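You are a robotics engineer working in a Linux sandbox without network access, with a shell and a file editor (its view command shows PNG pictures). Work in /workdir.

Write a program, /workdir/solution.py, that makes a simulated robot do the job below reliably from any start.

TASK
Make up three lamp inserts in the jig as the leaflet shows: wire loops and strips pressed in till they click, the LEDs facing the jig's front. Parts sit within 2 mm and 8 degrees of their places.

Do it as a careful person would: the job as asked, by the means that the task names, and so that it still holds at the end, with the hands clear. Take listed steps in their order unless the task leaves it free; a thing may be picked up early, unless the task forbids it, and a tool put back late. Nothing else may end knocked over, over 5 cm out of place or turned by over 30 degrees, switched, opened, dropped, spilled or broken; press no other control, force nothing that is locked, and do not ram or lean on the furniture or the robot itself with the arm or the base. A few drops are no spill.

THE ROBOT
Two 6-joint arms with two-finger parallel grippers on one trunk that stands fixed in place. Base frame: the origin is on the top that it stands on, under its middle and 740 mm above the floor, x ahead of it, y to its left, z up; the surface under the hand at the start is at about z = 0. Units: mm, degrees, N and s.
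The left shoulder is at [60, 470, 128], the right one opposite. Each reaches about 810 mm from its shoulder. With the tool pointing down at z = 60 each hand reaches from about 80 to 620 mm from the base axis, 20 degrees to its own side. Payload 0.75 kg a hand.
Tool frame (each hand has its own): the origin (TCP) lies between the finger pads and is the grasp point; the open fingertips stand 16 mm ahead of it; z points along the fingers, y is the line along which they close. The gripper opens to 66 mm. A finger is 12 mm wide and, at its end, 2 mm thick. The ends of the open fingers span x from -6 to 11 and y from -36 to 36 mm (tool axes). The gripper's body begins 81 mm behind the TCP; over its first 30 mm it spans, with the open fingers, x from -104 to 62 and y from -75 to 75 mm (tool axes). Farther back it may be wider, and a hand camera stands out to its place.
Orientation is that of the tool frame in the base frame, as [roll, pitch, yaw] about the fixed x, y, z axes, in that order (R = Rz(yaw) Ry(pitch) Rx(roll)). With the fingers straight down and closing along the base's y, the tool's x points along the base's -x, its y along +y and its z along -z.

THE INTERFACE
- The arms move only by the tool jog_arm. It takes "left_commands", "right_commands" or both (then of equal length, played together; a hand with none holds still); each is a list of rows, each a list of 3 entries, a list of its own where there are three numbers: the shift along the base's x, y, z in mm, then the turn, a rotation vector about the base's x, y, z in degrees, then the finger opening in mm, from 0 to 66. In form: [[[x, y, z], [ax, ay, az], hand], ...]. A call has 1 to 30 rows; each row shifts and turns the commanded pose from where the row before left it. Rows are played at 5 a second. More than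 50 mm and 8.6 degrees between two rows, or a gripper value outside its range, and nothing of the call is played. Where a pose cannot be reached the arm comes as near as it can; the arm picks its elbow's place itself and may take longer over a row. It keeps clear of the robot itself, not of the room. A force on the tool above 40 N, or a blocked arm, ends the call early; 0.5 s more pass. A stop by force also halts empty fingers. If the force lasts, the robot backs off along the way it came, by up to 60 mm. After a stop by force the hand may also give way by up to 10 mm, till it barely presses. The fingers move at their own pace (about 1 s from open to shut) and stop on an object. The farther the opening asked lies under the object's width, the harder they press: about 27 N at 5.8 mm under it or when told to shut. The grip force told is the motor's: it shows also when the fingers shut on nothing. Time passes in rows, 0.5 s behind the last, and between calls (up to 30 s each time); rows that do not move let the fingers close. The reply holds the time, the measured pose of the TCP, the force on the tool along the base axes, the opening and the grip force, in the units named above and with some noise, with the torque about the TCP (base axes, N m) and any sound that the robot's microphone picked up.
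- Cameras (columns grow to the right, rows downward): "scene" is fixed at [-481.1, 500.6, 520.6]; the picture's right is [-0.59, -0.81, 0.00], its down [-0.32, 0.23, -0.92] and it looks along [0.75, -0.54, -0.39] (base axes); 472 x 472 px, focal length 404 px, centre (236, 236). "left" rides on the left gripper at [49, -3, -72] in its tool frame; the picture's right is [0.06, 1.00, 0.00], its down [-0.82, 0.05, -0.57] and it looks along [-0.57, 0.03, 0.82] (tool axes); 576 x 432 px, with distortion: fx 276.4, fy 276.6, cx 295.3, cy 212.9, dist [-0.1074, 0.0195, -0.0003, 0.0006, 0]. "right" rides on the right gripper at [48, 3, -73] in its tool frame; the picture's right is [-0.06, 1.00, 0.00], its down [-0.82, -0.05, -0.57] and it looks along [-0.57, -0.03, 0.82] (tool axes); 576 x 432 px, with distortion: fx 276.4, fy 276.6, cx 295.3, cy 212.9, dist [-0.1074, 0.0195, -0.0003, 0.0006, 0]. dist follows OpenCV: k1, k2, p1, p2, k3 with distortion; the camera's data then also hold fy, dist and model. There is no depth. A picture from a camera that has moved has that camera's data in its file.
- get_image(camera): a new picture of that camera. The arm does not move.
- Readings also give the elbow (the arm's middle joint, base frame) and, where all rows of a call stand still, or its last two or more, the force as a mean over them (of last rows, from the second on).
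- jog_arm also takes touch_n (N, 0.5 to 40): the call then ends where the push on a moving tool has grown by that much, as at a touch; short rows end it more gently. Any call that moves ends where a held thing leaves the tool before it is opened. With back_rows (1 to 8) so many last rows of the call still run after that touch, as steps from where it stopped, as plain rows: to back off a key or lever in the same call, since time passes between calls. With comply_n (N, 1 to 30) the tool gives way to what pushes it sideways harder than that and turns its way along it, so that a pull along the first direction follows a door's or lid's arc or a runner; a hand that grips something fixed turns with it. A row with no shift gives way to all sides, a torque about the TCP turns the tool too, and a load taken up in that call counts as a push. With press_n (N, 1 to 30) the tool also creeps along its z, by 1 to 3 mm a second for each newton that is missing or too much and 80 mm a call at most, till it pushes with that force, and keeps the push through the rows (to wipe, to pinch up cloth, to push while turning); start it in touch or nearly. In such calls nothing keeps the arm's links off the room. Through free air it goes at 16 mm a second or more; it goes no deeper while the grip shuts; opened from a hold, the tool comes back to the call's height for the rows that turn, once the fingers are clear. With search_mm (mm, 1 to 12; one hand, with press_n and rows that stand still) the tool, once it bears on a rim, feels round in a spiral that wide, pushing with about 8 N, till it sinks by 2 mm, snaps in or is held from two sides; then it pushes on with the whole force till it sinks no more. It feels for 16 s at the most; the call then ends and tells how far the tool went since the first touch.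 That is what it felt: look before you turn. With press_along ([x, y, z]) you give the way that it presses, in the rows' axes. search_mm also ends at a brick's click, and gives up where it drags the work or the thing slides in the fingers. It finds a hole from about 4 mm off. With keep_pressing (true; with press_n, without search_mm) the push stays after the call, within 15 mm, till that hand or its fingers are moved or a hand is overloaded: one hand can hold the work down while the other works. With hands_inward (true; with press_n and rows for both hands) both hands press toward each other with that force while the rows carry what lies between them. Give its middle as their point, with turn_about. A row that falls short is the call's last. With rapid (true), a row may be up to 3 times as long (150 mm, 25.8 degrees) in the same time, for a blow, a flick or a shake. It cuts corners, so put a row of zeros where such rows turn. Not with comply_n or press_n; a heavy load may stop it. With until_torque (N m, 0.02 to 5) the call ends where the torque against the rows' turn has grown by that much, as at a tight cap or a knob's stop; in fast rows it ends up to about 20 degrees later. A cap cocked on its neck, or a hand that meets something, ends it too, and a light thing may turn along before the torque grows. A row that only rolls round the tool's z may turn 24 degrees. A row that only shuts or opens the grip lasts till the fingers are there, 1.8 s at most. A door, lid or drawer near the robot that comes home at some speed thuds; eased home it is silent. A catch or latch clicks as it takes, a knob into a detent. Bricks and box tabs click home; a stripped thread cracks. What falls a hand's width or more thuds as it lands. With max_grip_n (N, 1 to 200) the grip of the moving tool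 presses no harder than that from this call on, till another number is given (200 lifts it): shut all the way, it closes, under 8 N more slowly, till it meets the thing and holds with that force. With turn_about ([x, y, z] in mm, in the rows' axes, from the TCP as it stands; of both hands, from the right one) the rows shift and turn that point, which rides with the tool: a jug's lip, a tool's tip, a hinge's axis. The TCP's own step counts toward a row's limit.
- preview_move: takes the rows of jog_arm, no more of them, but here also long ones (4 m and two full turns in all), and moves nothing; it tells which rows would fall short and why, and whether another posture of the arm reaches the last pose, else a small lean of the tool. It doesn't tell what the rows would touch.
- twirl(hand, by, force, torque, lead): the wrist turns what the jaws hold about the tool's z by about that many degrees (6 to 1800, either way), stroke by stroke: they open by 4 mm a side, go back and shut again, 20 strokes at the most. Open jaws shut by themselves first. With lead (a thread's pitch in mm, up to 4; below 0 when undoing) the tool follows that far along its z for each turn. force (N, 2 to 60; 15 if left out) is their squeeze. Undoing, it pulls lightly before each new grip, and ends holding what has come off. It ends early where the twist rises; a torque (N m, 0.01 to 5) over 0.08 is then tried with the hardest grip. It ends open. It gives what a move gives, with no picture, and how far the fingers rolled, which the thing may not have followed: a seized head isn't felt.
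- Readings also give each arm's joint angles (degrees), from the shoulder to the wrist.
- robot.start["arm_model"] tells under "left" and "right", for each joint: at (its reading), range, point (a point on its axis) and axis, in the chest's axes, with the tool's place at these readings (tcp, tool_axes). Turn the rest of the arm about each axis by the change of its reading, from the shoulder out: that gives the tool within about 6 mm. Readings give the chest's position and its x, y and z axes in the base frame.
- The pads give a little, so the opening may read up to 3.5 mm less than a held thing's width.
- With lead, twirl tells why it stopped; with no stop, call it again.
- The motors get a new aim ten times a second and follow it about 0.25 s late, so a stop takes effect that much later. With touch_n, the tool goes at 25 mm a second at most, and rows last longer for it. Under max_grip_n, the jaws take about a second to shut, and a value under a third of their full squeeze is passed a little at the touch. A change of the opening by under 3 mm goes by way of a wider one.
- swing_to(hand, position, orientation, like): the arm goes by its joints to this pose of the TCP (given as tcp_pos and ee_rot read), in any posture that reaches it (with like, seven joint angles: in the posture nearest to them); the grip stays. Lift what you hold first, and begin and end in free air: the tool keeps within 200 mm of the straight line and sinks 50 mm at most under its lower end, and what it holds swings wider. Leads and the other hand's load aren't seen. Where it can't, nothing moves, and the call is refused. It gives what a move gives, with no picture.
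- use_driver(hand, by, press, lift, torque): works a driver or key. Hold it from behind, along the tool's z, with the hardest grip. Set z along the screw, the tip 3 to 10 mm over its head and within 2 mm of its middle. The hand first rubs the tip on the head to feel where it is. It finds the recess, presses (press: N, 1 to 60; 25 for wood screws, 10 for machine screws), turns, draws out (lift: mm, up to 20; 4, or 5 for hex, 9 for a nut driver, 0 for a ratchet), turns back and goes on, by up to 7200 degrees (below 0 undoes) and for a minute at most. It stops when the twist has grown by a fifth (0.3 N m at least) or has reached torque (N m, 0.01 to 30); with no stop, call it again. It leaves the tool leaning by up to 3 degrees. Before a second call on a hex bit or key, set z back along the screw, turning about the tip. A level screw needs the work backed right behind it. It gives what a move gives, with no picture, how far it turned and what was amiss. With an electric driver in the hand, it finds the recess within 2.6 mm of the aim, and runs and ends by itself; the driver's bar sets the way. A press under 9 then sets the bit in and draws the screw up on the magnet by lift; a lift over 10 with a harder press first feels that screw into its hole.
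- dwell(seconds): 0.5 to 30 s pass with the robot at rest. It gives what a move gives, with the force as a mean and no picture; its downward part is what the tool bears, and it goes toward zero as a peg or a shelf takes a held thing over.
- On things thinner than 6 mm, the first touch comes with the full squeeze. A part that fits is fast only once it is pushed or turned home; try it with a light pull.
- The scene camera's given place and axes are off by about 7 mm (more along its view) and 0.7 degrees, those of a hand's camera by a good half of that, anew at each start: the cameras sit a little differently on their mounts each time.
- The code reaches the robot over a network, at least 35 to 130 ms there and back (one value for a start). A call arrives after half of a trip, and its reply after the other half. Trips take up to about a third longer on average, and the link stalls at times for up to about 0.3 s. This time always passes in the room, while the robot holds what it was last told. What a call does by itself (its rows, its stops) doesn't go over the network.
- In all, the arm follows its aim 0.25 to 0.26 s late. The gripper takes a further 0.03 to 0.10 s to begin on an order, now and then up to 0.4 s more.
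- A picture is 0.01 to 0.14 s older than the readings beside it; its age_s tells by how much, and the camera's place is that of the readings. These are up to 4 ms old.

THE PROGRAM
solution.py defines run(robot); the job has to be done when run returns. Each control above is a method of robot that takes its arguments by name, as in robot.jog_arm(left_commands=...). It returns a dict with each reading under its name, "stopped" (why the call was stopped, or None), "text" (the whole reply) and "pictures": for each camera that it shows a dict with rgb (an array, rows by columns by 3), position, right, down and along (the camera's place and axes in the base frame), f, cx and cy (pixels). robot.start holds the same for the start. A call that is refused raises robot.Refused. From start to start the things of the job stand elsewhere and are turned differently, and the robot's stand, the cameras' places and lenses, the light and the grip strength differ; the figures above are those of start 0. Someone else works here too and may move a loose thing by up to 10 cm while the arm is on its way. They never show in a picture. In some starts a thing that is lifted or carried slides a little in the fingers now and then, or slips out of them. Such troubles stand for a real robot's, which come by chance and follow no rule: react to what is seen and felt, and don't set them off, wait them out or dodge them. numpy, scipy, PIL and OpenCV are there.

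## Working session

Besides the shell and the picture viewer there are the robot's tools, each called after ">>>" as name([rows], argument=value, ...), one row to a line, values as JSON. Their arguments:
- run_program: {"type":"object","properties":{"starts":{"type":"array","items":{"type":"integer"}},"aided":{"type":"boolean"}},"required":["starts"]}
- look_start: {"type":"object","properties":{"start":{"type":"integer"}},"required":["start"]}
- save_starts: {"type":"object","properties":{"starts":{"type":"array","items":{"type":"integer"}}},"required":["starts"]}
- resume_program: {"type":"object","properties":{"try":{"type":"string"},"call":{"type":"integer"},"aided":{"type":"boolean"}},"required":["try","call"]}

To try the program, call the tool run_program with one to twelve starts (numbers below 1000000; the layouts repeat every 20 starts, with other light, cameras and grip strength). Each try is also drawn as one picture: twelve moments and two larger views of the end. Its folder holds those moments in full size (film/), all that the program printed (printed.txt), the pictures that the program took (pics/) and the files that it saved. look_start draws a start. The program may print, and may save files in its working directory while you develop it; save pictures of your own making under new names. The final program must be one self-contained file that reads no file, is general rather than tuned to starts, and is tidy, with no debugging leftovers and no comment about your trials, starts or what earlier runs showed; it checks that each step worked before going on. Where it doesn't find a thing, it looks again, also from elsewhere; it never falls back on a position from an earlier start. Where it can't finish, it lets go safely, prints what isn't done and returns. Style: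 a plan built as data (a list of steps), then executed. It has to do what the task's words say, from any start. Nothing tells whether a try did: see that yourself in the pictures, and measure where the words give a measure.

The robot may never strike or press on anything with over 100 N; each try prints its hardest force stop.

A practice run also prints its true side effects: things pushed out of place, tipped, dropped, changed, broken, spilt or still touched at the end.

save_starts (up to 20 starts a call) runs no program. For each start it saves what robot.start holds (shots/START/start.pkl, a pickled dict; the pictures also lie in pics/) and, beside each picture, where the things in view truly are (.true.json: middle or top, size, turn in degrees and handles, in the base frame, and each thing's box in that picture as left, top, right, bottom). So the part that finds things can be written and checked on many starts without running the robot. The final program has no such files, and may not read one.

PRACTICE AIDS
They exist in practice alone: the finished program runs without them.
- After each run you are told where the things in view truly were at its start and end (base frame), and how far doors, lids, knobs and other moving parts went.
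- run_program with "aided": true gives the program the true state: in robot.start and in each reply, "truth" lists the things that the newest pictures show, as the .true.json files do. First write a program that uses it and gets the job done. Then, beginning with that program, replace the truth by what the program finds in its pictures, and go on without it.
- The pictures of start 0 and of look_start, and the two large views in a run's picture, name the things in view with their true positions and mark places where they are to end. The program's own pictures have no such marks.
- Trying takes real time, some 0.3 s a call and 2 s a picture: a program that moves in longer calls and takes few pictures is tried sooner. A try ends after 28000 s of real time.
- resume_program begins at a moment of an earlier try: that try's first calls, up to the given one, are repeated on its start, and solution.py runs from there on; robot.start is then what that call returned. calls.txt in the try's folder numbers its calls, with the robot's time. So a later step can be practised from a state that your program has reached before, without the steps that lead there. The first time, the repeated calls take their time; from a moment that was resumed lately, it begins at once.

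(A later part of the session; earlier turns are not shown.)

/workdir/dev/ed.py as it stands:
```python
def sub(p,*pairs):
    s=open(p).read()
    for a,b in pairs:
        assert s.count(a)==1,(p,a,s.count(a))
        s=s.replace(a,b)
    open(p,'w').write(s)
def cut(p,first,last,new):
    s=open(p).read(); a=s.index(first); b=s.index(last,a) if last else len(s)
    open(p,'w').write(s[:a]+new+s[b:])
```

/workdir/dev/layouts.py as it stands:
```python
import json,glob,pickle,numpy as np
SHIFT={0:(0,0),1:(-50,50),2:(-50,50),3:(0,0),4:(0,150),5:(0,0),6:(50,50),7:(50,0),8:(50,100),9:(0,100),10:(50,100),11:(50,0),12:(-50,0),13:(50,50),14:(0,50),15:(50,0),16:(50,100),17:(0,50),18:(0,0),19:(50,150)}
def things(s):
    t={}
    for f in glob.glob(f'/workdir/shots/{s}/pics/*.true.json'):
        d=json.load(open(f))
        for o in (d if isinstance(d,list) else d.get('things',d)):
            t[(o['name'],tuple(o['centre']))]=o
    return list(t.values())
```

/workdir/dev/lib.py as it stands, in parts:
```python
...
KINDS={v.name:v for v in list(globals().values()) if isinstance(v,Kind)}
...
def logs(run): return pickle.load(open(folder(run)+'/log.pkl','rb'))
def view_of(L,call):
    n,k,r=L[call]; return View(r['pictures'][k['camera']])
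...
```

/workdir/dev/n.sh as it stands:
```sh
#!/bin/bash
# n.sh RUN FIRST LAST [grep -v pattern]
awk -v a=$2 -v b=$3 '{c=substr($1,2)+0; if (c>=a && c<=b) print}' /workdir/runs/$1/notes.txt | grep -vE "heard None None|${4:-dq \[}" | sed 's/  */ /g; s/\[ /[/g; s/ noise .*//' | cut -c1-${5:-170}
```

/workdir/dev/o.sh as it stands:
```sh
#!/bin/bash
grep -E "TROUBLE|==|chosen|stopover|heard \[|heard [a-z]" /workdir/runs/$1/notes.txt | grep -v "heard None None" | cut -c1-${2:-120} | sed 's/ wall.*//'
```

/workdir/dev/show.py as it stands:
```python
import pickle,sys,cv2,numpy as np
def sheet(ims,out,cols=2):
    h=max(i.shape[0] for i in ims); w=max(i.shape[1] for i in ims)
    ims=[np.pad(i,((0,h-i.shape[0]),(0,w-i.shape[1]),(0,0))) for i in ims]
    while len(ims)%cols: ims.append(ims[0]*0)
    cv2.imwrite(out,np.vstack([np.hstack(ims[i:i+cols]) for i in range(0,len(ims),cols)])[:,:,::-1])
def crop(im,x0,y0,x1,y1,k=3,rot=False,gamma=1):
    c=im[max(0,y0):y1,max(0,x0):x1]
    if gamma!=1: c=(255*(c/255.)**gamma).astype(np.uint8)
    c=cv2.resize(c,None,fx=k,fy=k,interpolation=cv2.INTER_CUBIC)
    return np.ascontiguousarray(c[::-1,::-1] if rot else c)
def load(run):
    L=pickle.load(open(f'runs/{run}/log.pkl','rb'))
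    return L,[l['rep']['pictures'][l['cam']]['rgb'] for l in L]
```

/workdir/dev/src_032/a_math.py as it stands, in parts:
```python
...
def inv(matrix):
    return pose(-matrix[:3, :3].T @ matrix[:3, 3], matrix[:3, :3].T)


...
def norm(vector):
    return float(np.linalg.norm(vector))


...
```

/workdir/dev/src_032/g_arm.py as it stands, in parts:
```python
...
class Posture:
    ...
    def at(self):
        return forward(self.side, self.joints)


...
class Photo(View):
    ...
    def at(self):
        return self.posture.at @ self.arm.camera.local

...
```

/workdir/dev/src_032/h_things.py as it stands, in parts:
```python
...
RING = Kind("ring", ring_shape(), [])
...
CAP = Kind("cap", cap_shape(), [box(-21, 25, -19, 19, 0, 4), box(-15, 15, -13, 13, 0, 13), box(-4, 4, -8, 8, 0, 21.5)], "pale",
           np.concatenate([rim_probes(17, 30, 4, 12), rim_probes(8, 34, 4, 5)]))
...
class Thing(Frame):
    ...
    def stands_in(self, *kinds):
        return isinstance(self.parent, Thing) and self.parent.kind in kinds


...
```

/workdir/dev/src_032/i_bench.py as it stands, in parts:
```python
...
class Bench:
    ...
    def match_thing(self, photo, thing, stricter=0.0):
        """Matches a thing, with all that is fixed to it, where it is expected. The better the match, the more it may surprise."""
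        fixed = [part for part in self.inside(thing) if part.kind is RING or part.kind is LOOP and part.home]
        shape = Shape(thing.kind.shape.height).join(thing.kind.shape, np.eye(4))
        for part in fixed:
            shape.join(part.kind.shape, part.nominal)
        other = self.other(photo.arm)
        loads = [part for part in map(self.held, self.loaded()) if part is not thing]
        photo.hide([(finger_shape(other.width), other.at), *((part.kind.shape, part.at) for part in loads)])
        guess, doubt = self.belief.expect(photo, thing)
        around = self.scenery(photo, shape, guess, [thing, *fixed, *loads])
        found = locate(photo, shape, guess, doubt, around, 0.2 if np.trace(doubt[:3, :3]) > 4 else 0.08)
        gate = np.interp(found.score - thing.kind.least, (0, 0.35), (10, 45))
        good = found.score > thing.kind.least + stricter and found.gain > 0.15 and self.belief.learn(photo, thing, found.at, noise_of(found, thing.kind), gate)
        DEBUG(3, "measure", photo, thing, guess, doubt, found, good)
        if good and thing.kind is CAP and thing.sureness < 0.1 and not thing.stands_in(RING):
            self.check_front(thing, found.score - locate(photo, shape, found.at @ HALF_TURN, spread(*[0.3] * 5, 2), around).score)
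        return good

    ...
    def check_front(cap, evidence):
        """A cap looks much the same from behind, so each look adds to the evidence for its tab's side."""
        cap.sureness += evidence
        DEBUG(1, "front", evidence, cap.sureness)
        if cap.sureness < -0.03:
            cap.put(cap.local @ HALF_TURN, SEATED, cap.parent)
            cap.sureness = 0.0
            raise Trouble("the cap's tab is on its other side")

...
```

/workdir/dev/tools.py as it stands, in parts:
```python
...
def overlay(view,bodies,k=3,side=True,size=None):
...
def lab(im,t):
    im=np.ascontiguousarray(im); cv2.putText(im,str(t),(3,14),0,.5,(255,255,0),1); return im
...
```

>>> run_program(starts=[41,50,52,54,60,62,65,67,73,75,76,77])

```text
start 41: the program ran to its end; ended at 539 s after 391 calls; force stops 0; side effects: none; picture: runs/032_start41/film.png
truly, at the start (base frame, mm): switch cap middle [329.0, 74.0, 11.0], turned -2.0 degrees; switch cap middle [93.0, -14.0, 11.0], turned 83.0 degrees; switch cap middle [230.0, 325.0, 11.0], turned 64.0 degrees; light strip middle [313.0, 398.0, 156.0], turned 180.0 degrees; wire loop middle [241.0, -179.0, 24.0], turned -90.0 degrees; light strip middle [317.0, 340.0, 156.0], turned 180.0 degrees; wire loop middle [241.0, -224.0, 24.0], turned -90.0 degrees; light strip middle [317.0, 282.0, 156.0], turned 180.0 degrees; insert leaflet middle [485.0, -47.0, 133.0], turned -94.0 degrees; led stick middle [307.0, -482.0, 44.0], turned -90.0 degrees; battery middle [263.0, -482.0, 35.0], turned -90.0 degrees; led stick middle [307.0, -530.0, 44.0], turned -90.0 degrees; battery middle [263.0, -530.0, 35.0], turned -90.0 degrees; led stick middle [307.0, -578.0, 44.0], turned -90.0 degrees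; battery middle [263.0, -578.0, 35.0], turned -90.0 degrees; black knob middle [170.0, -520.0, 8.0], turned -90.0 degrees
truly, at the end (base frame, mm): switch cap middle [217.0, -40.0, 23.0], turned 179.0 degrees; switch cap middle [217.0, 140.0, 23.0], turned -180.0 degrees; switch cap middle [217.0, 50.0, 23.0], turned 178.0 degrees; wire loop middle [207.0, 50.0, 28.0], turned -2.0 degrees; wire loop middle [231.0, 140.0, 28.0], turned -3.0 degrees; light strip middle [219.0, -40.0, 169.0], turned 179.0 degrees; wire loop middle [231.0, 49.0, 28.0], turned -1.0 degrees; wire loop middle [207.0, -40.0, 28.0], turned 0.0 degrees; light strip middle [219.0, 49.0, 169.0], turned 178.0 degrees; wire loop middle [207.0, 140.0, 28.0], turned 1.0 degrees; wire loop middle [231.0, -40.0, 28.0], turned -2.0 degrees; light strip middle [219.0, 140.0, 169.0], turned -179.0 degrees; led stick middle [307.0, -482.0, 44.0], turned -90.0 degrees; battery middle [263.0, -482.0, 35.0], turned -90.0 degrees; led stick middle [307.0, -530.0, 44.0], turned -90.0 degrees; battery middle [263.0, -530.0, 35.0], turned -90.0 degrees
All three inserts are made up.
calls 391 pics 105 wall 877 cpu 76

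start 50: the program ran to its end; ended at 524 s after 372 calls; force stops 0; side effects: none; picture: runs/032_start50/film.png
truly, at the start (base frame, mm): switch cap middle [419.0, 145.0, 11.0], turned 151.0 degrees; switch cap middle [332.0, 291.0, 11.0], turned 103.0 degrees; switch cap middle [439.0, 229.0, 11.0], turned -80.0 degrees; wire loop middle [289.0, -129.0, 24.0], turned -90.0 degrees; wire loop middle [289.0, -174.0, 24.0], turned -90.0 degrees; light strip middle [417.0, 448.0, 156.0], turned 180.0 degrees; wire loop middle [289.0, -219.0, 24.0], turned -90.0 degrees; wire loop middle [341.0, -129.0, 24.0], turned -90.0 degrees; light strip middle [417.0, 390.0, 156.0], turned 180.0 degrees; wire loop middle [341.0, -174.0, 24.0], turned -90.0 degrees; wire loop middle [341.0, -221.0, 24.0], turned -90.0 degrees; light strip middle [417.0, 332.0, 156.0], turned 180.0 degrees; insert leaflet middle [591.0, 163.0, 133.0], turned -92.0 degrees; battery middle [363.0, -432.0, 35.0], turned -90.0 degrees; led stick middle [407.0, -432.0, 44.0], turned -90.0 degrees; white knob middle [270.0, -410.0, 8.0], turned -90.0 degrees
truly, at the end (base frame, mm): switch cap middle [317.0, 10.0, 23.0], turned -179.0 degrees; switch cap middle [317.0, 100.0, 23.0], turned 178.0 degrees; switch cap middle [317.0, 190.0, 23.0], turned 179.0 degrees; wire loop middle [331.0, 11.0, 28.0], turned 1.0 degrees; wire loop middle [331.0, 190.0, 28.0], turned -4.0 degrees; light strip middle [319.0, 10.0, 169.0], turned -179.0 degrees; wire loop middle [331.0, 100.0, 28.0], turned 1.0 degrees; wire loop middle [307.0, 10.0, 28.0], turned 0.0 degrees; light strip middle [319.0, 100.0, 169.0], turned 178.0 degrees; wire loop middle [307.0, 190.0, 28.0],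 turned -2.0 degrees; wire loop middle [307.0, 100.0, 28.0], turned -3.0 degrees; light strip middle [319.0, 190.0, 169.0], turned 178.0 degrees; led stick middle [407.0, -432.0, 44.0], turned -90.0 degrees; battery middle [363.0, -432.0, 35.0], turned -90.0 degrees; led stick middle [407.0, -480.0, 44.0], turned -90.0 degrees; battery middle [363.0, -480.0, 35.0], turned -90.0 degrees
All three inserts are made up.
calls 372 pics 97 wall 848 cpu 77

start 52: the program ran to its end; ended at 561 s after 379 calls; force stops 0; side effects: none; picture: runs/032_start52/film.png
truly, at the start (base frame, mm): switch cap middle [427.0, 254.0, 11.0], turned 134.0 degrees; switch cap middle [-15.0, 329.0, 11.0], turned -173.0 degrees; wire loop middle [189.0, -229.0, 24.0], turned -90.0 degrees; wire loop middle [189.0, -274.0, 24.0], turned -90.0 degrees; light strip middle [317.0, 348.0, 156.0], turned 180.0 degrees; wire loop middle [189.0, -319.0, 24.0], turned -90.0 degrees; wire loop middle [241.0, -229.0, 24.0], turned -90.0 degrees; light strip middle [317.0, 290.0, 156.0], turned 180.0 degrees; wire loop middle [241.0, -274.0, 24.0], turned -90.0 degrees; wire loop middle [241.0, -321.0, 24.0], turned -90.0 degrees; light strip middle [317.0, 232.0, 156.0], turned 180.0 degrees; insert leaflet middle [483.0, -133.0, 133.0], turned -82.0 degrees; led stick middle [307.0, -532.0, 44.0], turned -90.0 degrees; battery middle [263.0, -532.0, 35.0], turned -90.0 degrees; led stick middle [307.0, -580.0, 44.0], turned -90.0 degrees; battery middle [263.0, -580.0, 35.0], turned -90.0 degrees
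truly, at the end (base frame, mm): switch cap middle [217.0, 90.0, 23.0], turned 180.0 degrees; switch cap middle [217.0, 0.0, 23.0], turned -179.0 degrees; switch cap middle [216.0, -90.0, 23.0], turned 179.0 degrees; wire loop middle [231.0, 0.0, 28.0], turned 1.0 degrees; wire loop middle [207.0, 90.0, 28.0], turned 1.0 degrees; light strip middle [219.0, -90.0, 169.0], turned 179.0 degrees; wire loop middle [231.0, 90.0, 28.0], turned -5.0 degrees; wire loop middle [207.0, -90.0, 28.0], turned -3.0 degrees; light strip middle [219.0, 0.0, 169.0], turned -180.0 degrees; wire loop middle [231.0, -90.0, 28.0], turned 0.0 degrees; wire loop middle [207.0, 0.0, 28.0], turned 0.0 degrees; light strip middle [219.0, 90.0, 169.0], turned -179.0 degrees; led stick middle [307.0, -532.0, 44.0], turned -90.0 degrees; battery middle [263.0, -532.0, 35.0], turned -90.0 degrees; led stick middle [307.0, -580.0, 44.0], turned -90.0 degrees; battery middle [263.0, -580.0, 35.0], turned -90.0 degrees
All three inserts are made up.
calls 379 pics 101 wall 882 cpu 79

start 54: the program ran to its end; ended at 547 s after 366 calls; force stops 0; side effects: none; picture: runs/032_start54/film.png
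truly, at the start (base frame, mm): switch cap middle [551.0, 240.0, 11.0], turned -71.0 degrees; switch cap middle [99.0, 11.0, 11.0], turned 110.0 degrees; switch cap middle [128.0, 176.0, 11.0], turned 56.0 degrees; wire loop middle [239.0, -179.0, 24.0], turned -90.0 degrees; wire loop middle [239.0, -224.0, 24.0], turned -90.0 degrees; light strip middle [367.0, 398.0, 156.0], turned 180.0 degrees; wire loop middle [239.0, -269.0, 24.0], turned -90.0 degrees; wire loop middle [291.0, -179.0, 24.0], turned -90.0 degrees; light strip middle [367.0, 340.0, 156.0], turned 180.0 degrees; wire loop middle [291.0, -224.0, 24.0], turned -90.0 degrees; wire loop middle [291.0, -271.0, 24.0], turned -90.0 degrees; light strip middle [367.0, 282.0, 156.0], turned 180.0 degrees; insert leaflet middle [498.0, -27.0, 133.0], turned -92.0 degrees; led stick middle [357.0, -482.0, 44.0], turned -90.0 degrees; battery middle [313.0, -482.0, 35.0], turned -90.0 degrees; white knob middle [220.0, -460.0, 8.0], turned -90.0 degrees
truly, at the end (base frame, mm): switch cap middle [267.0, 50.0, 23.0], turned 176.0 degrees; switch cap middle [266.0, 140.0, 23.0], turned -180.0 degrees; switch cap middle [267.0, -40.0, 23.0], turned 179.0 degrees; wire loop middle [257.0, 50.0, 28.0], turned -3.0 degrees; wire loop middle [281.0, 140.0, 28.0], turned 1.0 degrees; light strip middle [269.0, -40.0, 169.0], turned 179.0 degrees; wire loop middle [281.0, 49.0, 28.0], turned -2.0 degrees; wire loop middle [257.0, -40.0, 28.0], turned 0.0 degrees; light strip middle [269.0, 49.0, 169.0], turned 177.0 degrees; wire loop middle [257.0, 140.0, 28.0], turned -1.0 degrees; wire loop middle [281.0, -40.0, 28.0], turned -1.0 degrees; light strip middle [269.0, 140.0, 169.0], turned -180.0 degrees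; led stick middle [357.0, -482.0, 44.0], turned -90.0 degrees; battery middle [313.0, -482.0, 35.0], turned -90.0 degrees; led stick middle [357.0, -530.0, 44.0], turned -90.0 degrees; battery middle [313.0, -530.0, 35.0], turned -90.0 degrees
cap in the middle ring: no hand can take the cap there
cap in the middle ring: the cap's tab is on its other side
cap in the middle ring: the cap's tab is on its other side
All three inserts are made up.
calls 366 pics 103 wall 908 cpu 94

start 60: the program ran to its end; ended at 480 s after 348 calls; force stops 0; side effects: none; picture: runs/032_start60/film.png
truly, at the start (base frame, mm): switch cap middle [193.0, 202.0, 11.0], turned -19.0 degrees; switch cap middle [97.0, 8.0, 11.0], turned 22.0 degrees; switch cap middle [232.0, 391.0, 11.0], turned -173.0 degrees; wire loop middle [239.0, -274.0, 24.0], turned -90.0 degrees; light strip middle [367.0, 348.0, 156.0], turned 180.0 degrees; wire loop middle [239.0, -319.0, 24.0], turned -90.0 degrees; wire loop middle [291.0, -229.0, 24.0], turned -90.0 degrees; light strip middle [367.0, 290.0, 156.0], turned 180.0 degrees; wire loop middle [291.0, -274.0, 24.0], turned -90.0 degrees; wire loop middle [291.0, -321.0, 24.0], turned -90.0 degrees; light strip middle [367.0, 232.0, 156.0], turned 180.0 degrees; led stick middle [357.0, -532.0, 44.0], turned -90.0 degrees; battery middle [313.0, -532.0, 35.0], turned -90.0 degrees; led stick middle [357.0, -580.0, 44.0], turned -90.0 degrees; battery middle [313.0, -580.0, 35.0], turned -90.0 degrees; led stick middle [357.0, -628.0, 44.0], turned -90.0 degrees
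truly, at the end (base frame, mm): switch cap middle [267.0, -90.0, 23.0], turned -179.0 degrees; switch cap middle [267.0, 0.0, 23.0], turned 178.0 degrees; switch cap middle [266.0, 90.0, 23.0], turned 180.0 degrees; wire loop middle [282.0, 0.0, 28.0], turned -1.0 degrees; wire loop middle [257.0, 90.0, 28.0], turned 0.0 degrees; light strip middle [269.0, -90.0, 169.0], turned -178.0 degrees; wire loop middle [281.0, 90.0, 28.0], turned 1.0 degrees; wire loop middle [257.0, -90.0, 28.0], turned 2.0 degrees; light strip middle [270.0, 0.0, 169.0], turned 180.0 degrees; wire loop middle [281.0, -90.0, 28.0], turned -2.0 degrees; wire loop middle [258.0, 0.0, 28.0], turned -5.0 degrees; light strip middle [269.0, 90.0, 169.0], turned -180.0 degrees; led stick middle [357.0, -532.0, 44.0], turned -90.0 degrees; battery middle [313.0, -532.0, 35.0], turned -90.0 degrees; led stick middle [357.0, -580.0, 44.0], turned -90.0 degrees; battery middle [313.0, -580.0, 35.0], turned -90.0 degrees
All three inserts are made up.
calls 348 pics 97 wall 810 cpu 72

start 62: the program ran to its end; ended at 555 s after 376 calls; force stops 0; side effects: none; picture: runs/032_start62/film.png
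truly, at the start (base frame, mm): switch cap middle [397.0, 291.0, 11.0], turned 128.0 degrees; switch cap middle [99.0, 306.0, 11.0], turned -38.0 degrees; switch cap middle [92.0, 127.0, 11.0], turned 89.0 degrees; light strip middle [317.0, 398.0, 156.0], turned 180.0 degrees; light strip middle [317.0, 340.0, 156.0], turned 180.0 degrees; light strip middle [317.0, 282.0, 156.0], turned 180.0 degrees; insert leaflet middle [466.0, -102.0, 133.0], turned -81.0 degrees; led stick middle [307.0, -482.0, 44.0], turned -90.0 degrees; battery middle [263.0, -482.0, 35.0], turned -90.0 degrees; led stick middle [307.0, -530.0, 44.0], turned -90.0 degrees; led stick middle [307.0, -578.0, 44.0], turned -90.0 degrees; battery middle [263.0, -578.0, 35.0], turned -90.0 degrees; black knob middle [170.0, -520.0, 8.0], turned -90.0 degrees
truly, at the end (base frame, mm): switch cap middle [216.0, 50.0, 23.0], turned -180.0 degrees; switch cap middle [217.0, 140.0, 23.0], turned 179.0 degrees; switch cap middle [217.0, -40.0, 23.0], turned 179.0 degrees; wire loop middle [207.0, 50.0, 28.0], turned -2.0 degrees; wire loop middle [231.0, 139.0, 28.0], turned 1.0 degrees; light strip middle [219.0, -40.0, 169.0], turned 180.0 degrees; wire loop middle [231.0, 50.0, 28.0], turned -2.0 degrees; wire loop middle [207.0, -40.0, 28.0], turned -2.0 degrees; light strip middle [219.0, 50.0, 169.0], turned -180.0 degrees; wire loop middle [207.0, 140.0, 28.0], turned -3.0 degrees; wire loop middle [231.0, -40.0, 28.0], turned 0.0 degrees; light strip middle [219.0, 140.0, 169.0], turned 179.0 degrees; led stick middle [307.0, -482.0, 44.0], turned -90.0 degrees; battery middle [263.0, -482.0, 35.0], turned -90.0 degrees; led stick middle [307.0, -530.0, 44.0], turned -90.0 degrees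; battery middle [263.0, -530.0, 35.0], turned -90.0 degrees
All three inserts are made up.
calls 376 pics 103 wall 910 cpu 87

start 65: the program ran to its end; ended at 557 s after 390 calls; force stops 0; side effects: none; picture: runs/032_start65/film.png
truly, at the start (base frame, mm): switch cap middle [309.0, 425.0, 11.0], turned -142.0 degrees; switch cap middle [122.0, 2.0, 11.0], turned -25.0 degrees; switch cap middle [116.0, 224.0, 11.0], turned -156.0 degrees; wire loop middle [239.0, -229.0, 24.0], turned -90.0 degrees; wire loop middle [239.0, -274.0, 24.0], turned -90.0 degrees; light strip middle [367.0, 348.0, 156.0], turned 180.0 degrees; wire loop middle [239.0, -319.0, 24.0], turned -90.0 degrees; wire loop middle [291.0, -229.0, 24.0], turned -90.0 degrees; light strip middle [367.0, 290.0, 156.0], turned -180.0 degrees; wire loop middle [291.0, -321.0, 24.0], turned -90.0 degrees; light strip middle [367.0, 232.0, 156.0], turned -180.0 degrees; insert leaflet middle [519.0, -23.0, 133.0], turned -105.0 degrees; led stick middle [357.0, -532.0, 44.0], turned -90.0 degrees; battery middle [313.0, -532.0, 35.0], turned -90.0 degrees; white knob middle [220.0, -510.0, 8.0], turned -90.0 degrees
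truly, at the end (base frame, mm): switch cap middle [267.0, 0.0, 23.0], turned 179.0 degrees; switch cap middle [267.0, -90.0, 23.0], turned -179.0 degrees; switch cap middle [267.0, 90.0, 23.0], turned -180.0 degrees; wire loop middle [281.0, 0.0, 28.0], turned -2.0 degrees; wire loop middle [257.0, 90.0, 28.0], turned 0.0 degrees; light strip middle [269.0, -90.0, 169.0], turned -179.0 degrees; wire loop middle [281.0, 90.0, 28.0], turned 0.0 degrees; wire loop middle [257.0, -90.0, 28.0], turned 1.0 degrees; light strip middle [269.0, 0.0, 169.0], turned 179.0 degrees; wire loop middle [281.0, -89.0, 28.0], turned 2.0 degrees; wire loop middle [257.0, 1.0, 28.0], turned 0.0 degrees; light strip middle [269.0, 90.0, 169.0], turned -180.0 degrees; led stick middle [357.0, -532.0, 44.0], turned -90.0 degrees; battery middle [313.0, -532.0, 35.0], turned -90.0 degrees; led stick middle [357.0, -580.0, 44.0], turned -90.0 degrees; battery middle [313.0, -580.0, 35.0], turned -90.0 degrees
All three inserts are made up.
calls 390 pics 109 wall 901 cpu 84

start 67: the program ran to its end; ended at 486 s after 350 calls; force stops 0; side effects: none; picture: runs/032_start67/film.png
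truly, at the start (base frame, mm): switch cap middle [338.0, 368.0, 11.0], turned -137.0 degrees; switch cap middle [107.0, 269.0, 11.0], turned -2.0 degrees; switch cap middle [190.0, 153.0, 11.0], turned -69.0 degrees; wire loop middle [289.0, -229.0, 24.0], turned -90.0 degrees; wire loop middle [289.0, -274.0, 24.0], turned -90.0 degrees; light strip middle [417.0, 348.0, 156.0], turned 180.0 degrees; wire loop middle [289.0, -319.0, 24.0], turned -90.0 degrees; wire loop middle [341.0, -229.0, 24.0], turned -90.0 degrees; light strip middle [417.0, 290.0, 156.0], turned 180.0 degrees; wire loop middle [341.0, -274.0, 24.0], turned -90.0 degrees; wire loop middle [341.0, -321.0, 24.0], turned -90.0 degrees; light strip middle [417.0, 232.0, 156.0], turned 180.0 degrees; led stick middle [407.0, -532.0, 44.0], turned -90.0 degrees; battery middle [363.0, -532.0, 35.0], turned -90.0 degrees; insert leaflet middle [547.0, -48.0, 133.0], turned -89.0 degrees; white knob middle [270.0, -510.0, 8.0], turned -90.0 degrees
truly, at the end (base frame, mm): switch cap middle [317.0, 90.0, 23.0], turned 180.0 degrees; switch cap middle [316.0, 0.0, 23.0], turned -179.0 degrees; switch cap middle [317.0, -90.0, 23.0], turned 179.0 degrees; wire loop middle [307.0, 0.0, 28.0], turned 0.0 degrees; wire loop middle [331.0, 90.0, 28.0], turned -3.0 degrees; light strip middle [319.0, -90.0, 169.0], turned 178.0 degrees; wire loop middle [331.0, 0.0, 28.0], turned -2.0 degrees; wire loop middle [307.0, -89.0, 28.0], turned -2.0 degrees; light strip middle [319.0, 0.0, 169.0], turned -179.0 degrees; wire loop middle [307.0, 90.0, 28.0], turned 1.0 degrees; wire loop middle [331.0, -90.0, 28.0], turned 0.0 degrees; light strip middle [319.0, 90.0, 169.0], turned 180.0 degrees; led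 stick middle [407.0, -532.0, 44.0], turned -90.0 degrees; battery middle [363.0, -532.0, 35.0], turned -90.0 degrees; white knob middle [270.0, -510.0, 8.0], turned -90.0 degrees; led stick middle [407.0, -580.0, 44.0], turned -90.0 degrees
All three inserts are made up.
calls 350 pics 99 wall 803 cpu 73

start 73: the program ran to its end; ended at 497 s after 361 calls; force stops 0; side effects: none; picture: runs/032_start73/film.png
truly, at the start (base frame, mm): switch cap middle [428.0, 71.0, 11.0], turned -106.0 degrees; switch cap middle [215.0, 253.0, 11.0], turned 112.0 degrees; switch cap middle [144.0, 76.0, 11.0], turned 18.0 degrees; wire loop middle [289.0, -179.0, 24.0], turned -90.0 degrees; wire loop middle [289.0, -224.0, 24.0], turned -90.0 degrees; light strip middle [417.0, 398.0, 156.0], turned 180.0 degrees; wire loop middle [289.0, -269.0, 24.0], turned -90.0 degrees; wire loop middle [341.0, -179.0, 24.0], turned -90.0 degrees; light strip middle [417.0, 340.0, 156.0], turned 180.0 degrees; wire loop middle [341.0, -224.0, 24.0], turned -90.0 degrees; wire loop middle [341.0, -271.0, 24.0], turned -90.0 degrees; light strip middle [417.0, 282.0, 156.0], turned 180.0 degrees; insert leaflet middle [600.0, 47.0, 133.0], turned -93.0 degrees; white knob middle [270.0, -460.0, 8.0], turned -90.0 degrees; battery middle [363.0, -482.0, 35.0], turned -90.0 degrees; battery middle [363.0, -530.0, 35.0], turned -90.0 degrees
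truly, at the end (base frame, mm): switch cap middle [317.0, 50.0, 23.0], turned 178.0 degrees; switch cap middle [317.0, 140.0, 23.0], turned -180.0 degrees; switch cap middle [316.0, -40.0, 23.0], turned 179.0 degrees; wire loop middle [307.0, 50.0, 28.0], turned -2.0 degrees; wire loop middle [331.0, 140.0, 28.0], turned -1.0 degrees; light strip middle [319.0, -40.0, 169.0], turned 179.0 degrees; wire loop middle [331.0, 49.0, 28.0], turned 0.0 degrees; wire loop middle [307.0, -40.0, 28.0], turned -1.0 degrees; light strip middle [319.0, 50.0, 169.0], turned 179.0 degrees; wire loop middle [307.0, 140.0, 28.0], turned 1.0 degrees; wire loop middle [331.0, -41.0, 28.0], turned -1.0 degrees; light strip middle [319.0, 140.0, 169.0], turned 179.0 degrees; led stick middle [407.0, -482.0, 44.0], turned -90.0 degrees; battery middle [363.0, -482.0, 35.0], turned -90.0 degrees; led stick middle [407.0, -530.0, 44.0], turned -90.0 degrees; battery middle [363.0, -530.0, 35.0], turned -90.0 degrees
All three inserts are made up.
calls 361 pics 101 wall 822 cpu 73

start 75: the program ran to its end; ended at 531 s after 386 calls; force stops 0; side effects: none; picture: runs/032_start75/film.png
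truly, at the start (base frame, mm): switch cap middle [260.0, 237.0, 11.0], turned 89.0 degrees; switch cap middle [87.0, 107.0, 11.0], turned 49.0 degrees; switch cap middle [217.0, 384.0, 11.0], turned 96.0 degrees; wire loop middle [289.0, -229.0, 24.0], turned -90.0 degrees; wire loop middle [289.0, -274.0, 24.0], turned -90.0 degrees; light strip middle [417.0, 348.0, 156.0], turned 180.0 degrees; wire loop middle [289.0, -319.0, 24.0], turned -90.0 degrees; wire loop middle [341.0, -229.0, 24.0], turned -90.0 degrees; light strip middle [417.0, 290.0, 156.0], turned -180.0 degrees; wire loop middle [341.0, -274.0, 24.0], turned -90.0 degrees; wire loop middle [341.0, -321.0, 24.0], turned -90.0 degrees; light strip middle [417.0, 232.0, 156.0], turned -180.0 degrees; insert leaflet middle [577.0, -131.0, 133.0], turned -78.0 degrees; led stick middle [407.0, -532.0, 44.0], turned -90.0 degrees; battery middle [363.0, -532.0, 35.0], turned -90.0 degrees; white knob middle [270.0, -510.0, 8.0], turned -90.0 degrees
truly, at the end (base frame, mm): switch cap middle [317.0, 90.0, 23.0], turned -179.0 degrees; switch cap middle [317.0, -90.0, 23.0], turned -179.0 degrees; switch cap middle [316.0, 0.0, 23.0], turned 179.0 degrees; wire loop middle [331.0, 0.0, 28.0], turned -1.0 degrees; wire loop middle [331.0, 91.0, 28.0], turned 0.0 degrees; light strip middle [319.0, -90.0, 169.0], turned -179.0 degrees; wire loop middle [307.0, 90.0, 28.0], turned 0.0 degrees; wire loop middle [307.0, -90.0, 28.0], turned 2.0 degrees; light strip middle [319.0, 0.0, 169.0], turned 179.0 degrees; wire loop middle [331.0, -89.0, 28.0], turned 2.0 degrees; wire loop middle [307.0, 1.0, 28.0], turned 1.0 degrees; light strip middle [319.0, 90.0, 169.0], turned -179.0 degrees; led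 stick middle [407.0, -532.0, 44.0], turned -90.0 degrees; battery middle [363.0, -532.0, 35.0], turned -90.0 degrees; white knob middle [270.0, -510.0, 8.0], turned -90.0 degrees; led stick middle [407.0, -580.0, 44.0], turned -90.0 degrees
All three inserts are made up.
calls 386 pics 97 wall 852 cpu 73

start 76: the program ran to its end; ended at 486 s after 362 calls; force stops 0; side effects: none; picture: runs/032_start76/film.png
truly, at the start (base frame, mm): switch cap middle [410.0, 210.0, 11.0], turned -161.0 degrees; switch cap middle [328.0, 519.0, 11.0], turned 56.0 degrees; wire loop middle [289.0, -129.0, 24.0], turned -90.0 degrees; wire loop middle [289.0, -174.0, 24.0], turned -90.0 degrees; light strip middle [417.0, 448.0, 156.0], turned 180.0 degrees; wire loop middle [289.0, -219.0, 24.0], turned -90.0 degrees; wire loop middle [341.0, -129.0, 24.0], turned -90.0 degrees; light strip middle [417.0, 390.0, 156.0], turned 180.0 degrees; wire loop middle [341.0, -174.0, 24.0], turned -90.0 degrees; wire loop middle [341.0, -221.0, 24.0], turned -90.0 degrees; light strip middle [417.0, 332.0, 156.0], turned 180.0 degrees; insert leaflet middle [496.0, -60.0, 133.0], turned -94.0 degrees; led stick middle [407.0, -432.0, 44.0], turned -90.0 degrees; battery middle [363.0, -432.0, 35.0], turned -90.0 degrees; white knob middle [270.0, -410.0, 8.0], turned -90.0 degrees; led stick middle [407.0, -480.0, 44.0], turned -90.0 degrees
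truly, at the end (base frame, mm): switch cap middle [317.0, 100.0, 23.0], turned 179.0 degrees; switch cap middle [316.0, 190.0, 23.0], turned 179.0 degrees; switch cap middle [317.0, 10.0, 23.0], turned 180.0 degrees; wire loop middle [331.0, 10.0, 28.0], turned 0.0 degrees; wire loop middle [331.0, 190.0, 28.0], turned 2.0 degrees; light strip middle [319.0, 10.0, 169.0], turned 179.0 degrees; wire loop middle [307.0, 100.0, 28.0], turned -3.0 degrees; wire loop middle [307.0, 10.0, 28.0], turned -1.0 degrees; light strip middle [319.0, 100.0, 169.0], turned 179.0 degrees; wire loop middle [307.0, 191.0, 28.0], turned -1.0 degrees; wire loop middle [331.0, 99.0, 28.0], turned 2.0 degrees; light strip middle [319.0, 190.0, 169.0], turned 179.0 degrees; led stick middle [407.0, -432.0, 44.0], turned -90.0 degrees; battery middle [363.0, -432.0, 35.0], turned -90.0 degrees; led stick middle [407.0, -480.0, 44.0], turned -90.0 degrees; battery middle [363.0, -480.0, 35.0], turned -90.0 degrees
All three inserts are made up.
calls 362 pics 99 wall 830 cpu 79

start 77: the program ran to its end; ended at 537 s after 381 calls; force stops 0; side effects: none; picture: runs/032_start77/film.png
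truly, at the start (base frame, mm): switch cap middle [195.0, 293.0, 11.0], turned -56.0 degrees; switch cap middle [130.0, 75.0, 11.0], turned 155.0 degrees; switch cap middle [96.0, 341.0, 11.0], turned -10.0 degrees; wire loop middle [239.0, -179.0, 24.0], turned -90.0 degrees; wire loop middle [239.0, -224.0, 24.0], turned -90.0 degrees; light strip middle [367.0, 398.0, 156.0], turned 180.0 degrees; wire loop middle [291.0, -179.0, 24.0], turned -90.0 degrees; light strip middle [367.0, 340.0, 156.0], turned 180.0 degrees; wire loop middle [291.0, -224.0, 24.0], turned -90.0 degrees; wire loop middle [291.0, -271.0, 24.0], turned -90.0 degrees; light strip middle [367.0, 282.0, 156.0], turned 180.0 degrees; insert leaflet middle [467.0, 17.0, 133.0], turned -95.0 degrees; led stick middle [357.0, -482.0, 44.0], turned -90.0 degrees; battery middle [313.0, -482.0, 35.0], turned -90.0 degrees; led stick middle [357.0, -530.0, 44.0], turned -90.0 degrees; battery middle [313.0, -530.0, 35.0], turned -90.0 degrees
truly, at the end (base frame, mm): switch cap middle [267.0, -40.0, 23.0], turned 179.0 degrees; switch cap middle [266.0, 140.0, 23.0], turned -180.0 degrees; switch cap middle [267.0, 50.0, 23.0], turned 178.0 degrees; wire loop middle [257.0, 51.0, 28.0], turned 0.0 degrees; wire loop middle [281.0, 140.0, 28.0], turned -2.0 degrees; light strip middle [269.0, -40.0, 169.0], turned 180.0 degrees; wire loop middle [281.0, 50.0, 28.0], turned -1.0 degrees; wire loop middle [257.0, -40.0, 28.0], turned -1.0 degrees; light strip middle [269.0, 50.0, 169.0], turned 178.0 degrees; wire loop middle [257.0, 140.0, 28.0], turned 0.0 degrees; wire loop middle [281.0, -40.0, 28.0], turned 2.0 degrees; light strip middle [269.0, 140.0, 169.0], turned 180.0 degrees;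 led stick middle [357.0, -482.0, 44.0], turned -90.0 degrees; battery middle [313.0, -482.0, 35.0], turned -90.0 degrees; led stick middle [357.0, -530.0, 44.0], turned -90.0 degrees; battery middle [313.0, -530.0, 35.0], turned -90.0 degrees
cap in the middle ring: the left arm was stopped: stopped in row 15 (left hand): the held thing left the tool; the commanded pose is now the measured one
All three inserts are made up.
calls 381 pics 101 wall 867 cpu 78
```

View /workdir/runs/032_start77/film.png

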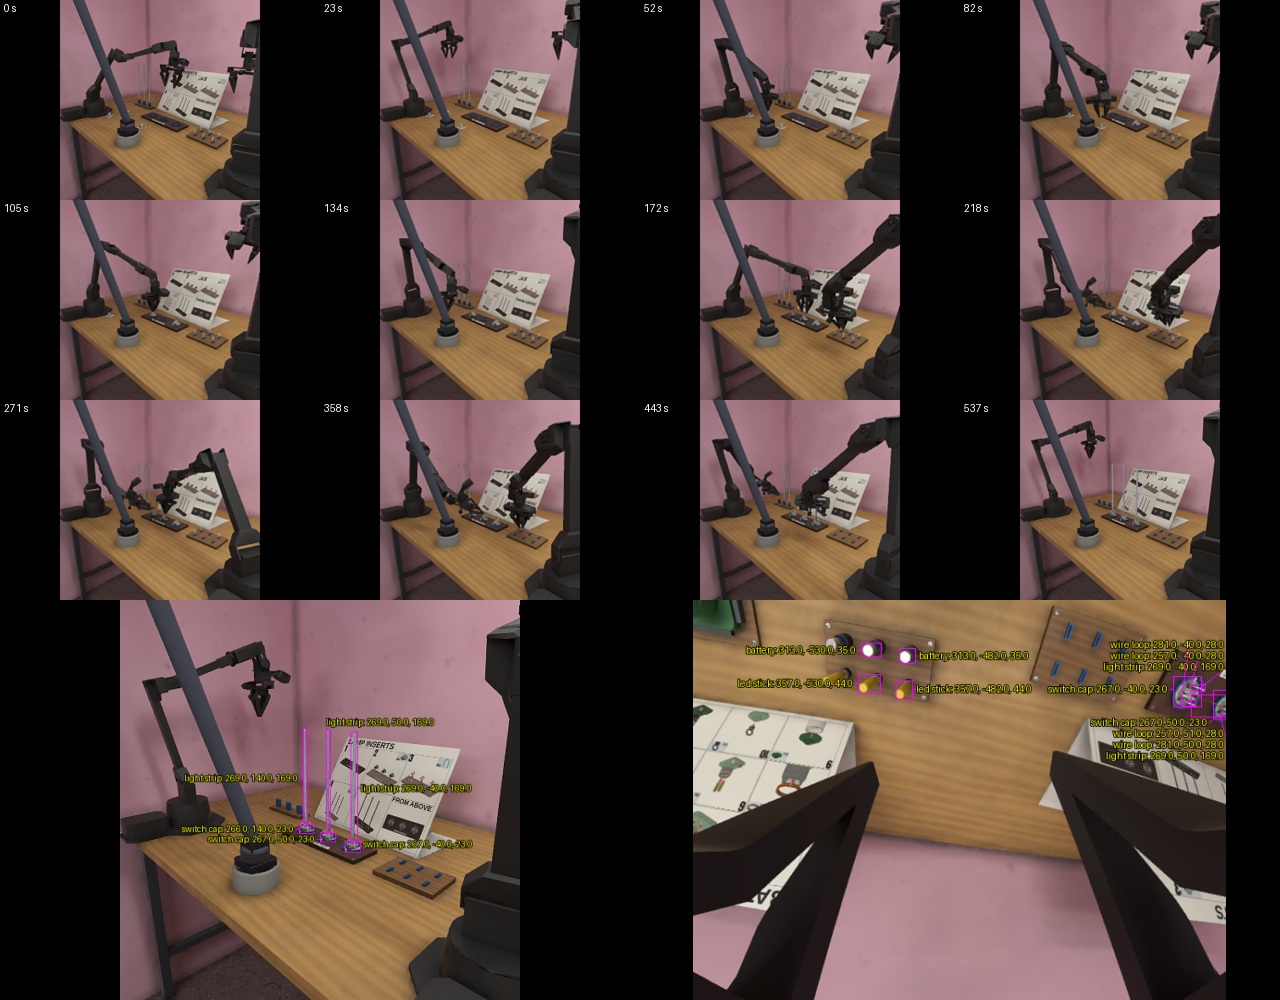

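```bash
cd /workdir; grep -E " front -?[0-9]|TROUBLE|stopover|chosen cap" runs/032_start54/notes.txt | cut -c1-140; echo; dev/o.sh 032_start77 140 | sed -n 1,14p; for s in 41 50 52 54 60 62 65 67 73 75 76 77; do echo -n "$s: pops $(grep -c 'heard.*pop' runs/032_start$s/notes.txt) vantage $(grep -c vantage runs/032_start$s/notes.txt) unseen $(grep -c 'see .* False' runs/032_start$s/notes.txt) doubtFalse $(grep -c 'doubt.*False' runs/032_start$s/notes.txt) maxforce "; grep " press " runs/032_start$s/notes.txt | awk '{print $3}' | sort -n | uniq -c | tr '\n' ' ' | sed 's/  */ /g'; echo; done
```

```text
[18] chosen cap 0.29 left [123.62 176.52   0.  ] 6.36 0.24
[21] front 0.01 0.03
[23] front 0.02 0.04
[29] front 0.06 0.10
[32] front 0.07 0.16
[41] chosen cap 0.68 left [98.93  9.52  0.  ] 6.36 0.56
[43] front 0.07 0.09
[45] front 0.07 0.16
[65] chosen cap inf left [547.1  244.29   0.  ] 6.36 5.04
[65] TROUBLE no hand can take the cap there
[65] stopover 17.99 left [547.1  244.29   0.  ] [128. 176.   0.] [-10.77   2.29  30.46  13.08 124.46  -6.81]
[68] front 0.01 0.03
[70] front -0.02 0.01
[77] front -0.07 -0.06
[77] TROUBLE the cap's tab is on its other side
[79] front -0.00 -0.00
[91] front 0.02 0.01
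[91] chosen cap 0.20 left [174.96 272.34  -0.  ] 25.50 0.04
[93] front -0.07 -0.06
[93] TROUBLE the cap's tab is on its other side
[93] chosen cap 0.20 left [175.26 272.41  -0.  ] 25.50 0.04
[95] front 0.07 0.07
[97] front 0.07 0.15

[0] == 0 find the jig, the racks and the leaflet
[18] == 1 cap in the right ring
[18] chosen cap 0.29 left [186.91 294.97   0.  ] 6.36 0.24
[47] == 2 cap in the left ring
[47] chosen cap 0.27 left [127.64  74.27   0.  ] 6.36 0.24
[75] == 3 cap in the middle ring
[75] chosen cap 2.65 left [ 87.75 340.76  -0.  ] 6.36 2.16
[83] TROUBLE the left arm was stopped: stopped in row 15 (left hand): the held thing left the tool; the commanded pose is now the measured o
[85] == 3 cap in the middle ring
[88] chosen cap 0.20 left [111.37 163.24   0.  ] 25.50 0.04
[110] == 4 back loop in the left ring
[110] chosen loop 0.78 right [ 237.25 -223.25   11.99] 1.90 0.56
[139] heard snap None
[145] == 5 front loop in the left ring
41: pops 0 vantage 10 unseen 0 doubtFalse 0 maxforce  43 0 18 3 2 6 
50: pops 0 vantage 9 unseen 5 doubtFalse 0 maxforce  35 0 23 3 
52: pops 0 vantage 9 unseen 10 doubtFalse 0 maxforce  41 0 15 3 
54: pops 0 vantage 9 unseen 3 doubtFalse 0 maxforce  40 0 19 3 
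60: pops 0 vantage 9 unseen 4 doubtFalse 0 maxforce  38 0 17 3 4 6 
62: pops 0 vantage 9 unseen 14 doubtFalse 0 maxforce  35 0 22 3 
65: pops 0 vantage 10 unseen 6 doubtFalse 0 maxforce  40 0 19 3 3 6 
67: pops 0 vantage 9 unseen 4 doubtFalse 0 maxforce  35 0 17 3 3 6 
73: pops 1 vantage 9 unseen 6 doubtFalse 0 maxforce  37 0 21 3 
75: pops 0 vantage 9 unseen 8 doubtFalse 0 maxforce  34 0 18 3 
76: pops 0 vantage 9 unseen 7 doubtFalse 0 maxforce  39 0 21 3 2 6 
77: pops 0 vantage 10 unseen 3 doubtFalse 0 maxforce  38 0 19 3 1 6 
```

```bash
cd /workdir && dev/n.sh 032_start54 66 97 "dq \[|step|settled|press" 170; cat > /tmp/f.py <<'EOF'
exec(open('/workdir/dev/lib.py').read())
L,M=logs('032_start54'); ims=[]
for m in M:
    if m[0] in(68,70,77,79,91,93) and m[1]=='cap':
        ims.append(lab(overlay(view_of(L,m[0]),[(KINDS[m[1]].shape,m[3])],size=260),f'{m[0]} {m[1]} {m[4]:.2f} {m[5]}'))
sheet(ims,'/workdir/view/a.png',2)
EOF
python3 /tmp/f.py
```

```text
[68] see cap True 0.65 inn [-1.12 0.96 0.4 -0.28 -0.36 1.93] prior [6.02 8.42 7.77 1.74 1.24 3.32]
[68] front 0.01 0.03
[70] see cap True 0.64 inn [-0.29 -0.26 0.24 0.19 0.17 0.18] prior [0.93 0.57 0.67 0.53 0.48 0.87]
[70] front -0.02 0.01
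[73] shut 14.10 32.30 [-0.11 0.22 0.24 -0.39 -0.21 -0.25]
[77] see cap True 0.50 inn [-0.26 0.2 0. 0.27 0.67 -3.71] prior [0.82 0.27 0.66 0.63 1.5 4.24]
[77] front -0.07 -0.06
[77] TROUBLE the cap's tab is on its other side
[79] see cap True 0.48 inn [-0.94 -0.02 -0.18 0.02 -0.02 1.43] prior [1.89 0.45 1.59 1.11 3.21 2.11]
[79] front -0.00 -0.00
[88] eased [0.8 -0.2 0.54 1.09 -0.58 -0.17] False [-0.2, -2.9, 3.2]
[91] see cap True 0.68 inn [0.07 0.21 -0.13 0.19 0.25 -2.07] prior [7.48 9.48 5.91 1.85 1.73 3.53]
[91] front 0.02 0.01
[91] == 3 cap in the middle ring wall 245
[91] chosen cap 0.20 left [174.96 272.34 -0. ] 25.50 0.04
[93] see cap True 0.68 inn [0.39 0.65 0.76 0.22 -0.4 -0.87] prior [3.01 4.25 2.47 0.88 0.68 1.22]
[93] front -0.07 -0.06
[93] TROUBLE the cap's tab is on its other side
[93] == 3 cap in the middle ring wall 251
[93] chosen cap 0.20 left [175.26 272.41 -0. ] 25.50 0.04
[95] see cap True 0.76 inn [-0.03 -0. 0.06 -0.04 0.3 -0.43] prior [3.23 4.31 2.17 1.33 1.16 2.36]
[95] front 0.07 0.07
[97] see cap True 0.74 inn [-0.09 0.2 -0.36 -0.01 -0.04 -0.21] prior [0.42 0.57 0.73 0.53 0.46 0.56]
[97] front 0.07 0.15
```

View /workdir/view/a.png

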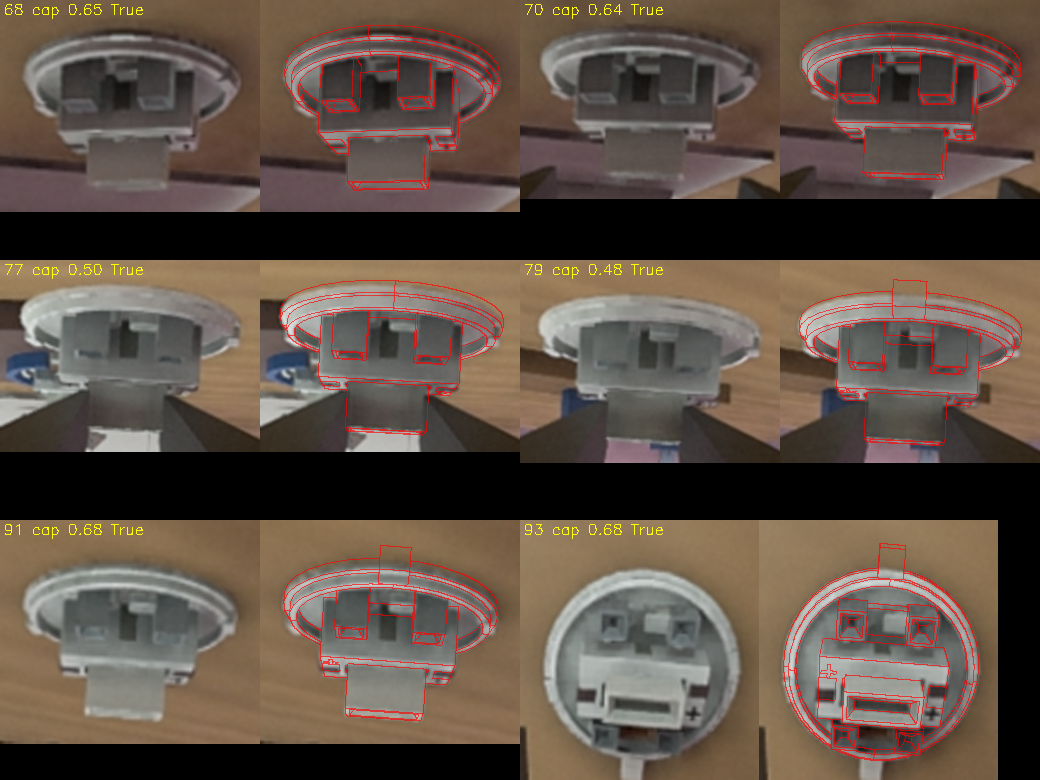

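```bash
cd /workdir && cat > /tmp/e.py <<'EOF'
exec(open('dev/ed.py').read())
sub('src/i_bench.py',
('''        if good and thing.kind is CAP and thing.sureness < 0.1 and not thing.stands_in(RING):
''','''        from_above = inv(found.at)[2, 3] > 0.6 * norm(found.at[:3, 3])
        if good and thing.kind is CAP and from_above and thing.sureness < 0.1 and not thing.stands_in(RING):
'''),
('''so each look adds to the evidence for its tab's side."""''','''so each look from above adds to the evidence for its tab's side."""'''))
EOF
python3 /tmp/e.py
for f in runs/0[12][0-9]_*/notes.txt runs/03*/notes.txt; do r=$(basename $(dirname $f)); awk -v r=$r '/==/{step=$3" "$4" "$5} /TROUBLE/ && /left the|isn.t seen where/ {n++; if(n<3) print r, $1, step, "|", substr($0, index($0,"TROUBLE")+8, 75)}' $f; done 2>/dev/null; ls runs | sed 's/.*start//' | sort -n | uniq | tr '\n' ' '
```

```text
021_start14 [18] 1 cap in | the cap isn't seen where it was
021_start14 [71] 3 cap in | the left arm was stopped: stopped in row 8 (left hand): the held thing left
027_start24 [986] 1 cap in | the left arm was stopped: stopped in row 2 (left hand): the held thing left
027_start24 [1322] 7 front loop | the loop isn't seen where it was
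027_start33 [41] 2 cap in | the cap isn't seen where it was
029_start41 [890] 1 cap in | the cap isn't seen where it was
029_start41 [893] 1 cap in | the cap isn't seen where it was
029_start50 [316] 8 back loop | the loop has left the fingers
029_start50 [516] 1 cap in | the cap isn't seen where it was
029_start54 [48] 2 cap in | the cap isn't seen where it was
029_start59 [20] 1 cap in | the cap isn't seen where it was
032_start77 [83] 3 cap in | the left arm was stopped: stopped in row 15 (left hand): the held thing lef
0 1 2 3 4 5 6 7 9 11 12 14 19 20 23 24 25 27 28 29 30 31 32 33 35 41 42 43 44 46 48 49 50 51 52 54 59 60 62 65 67 73 75 76 77 
```

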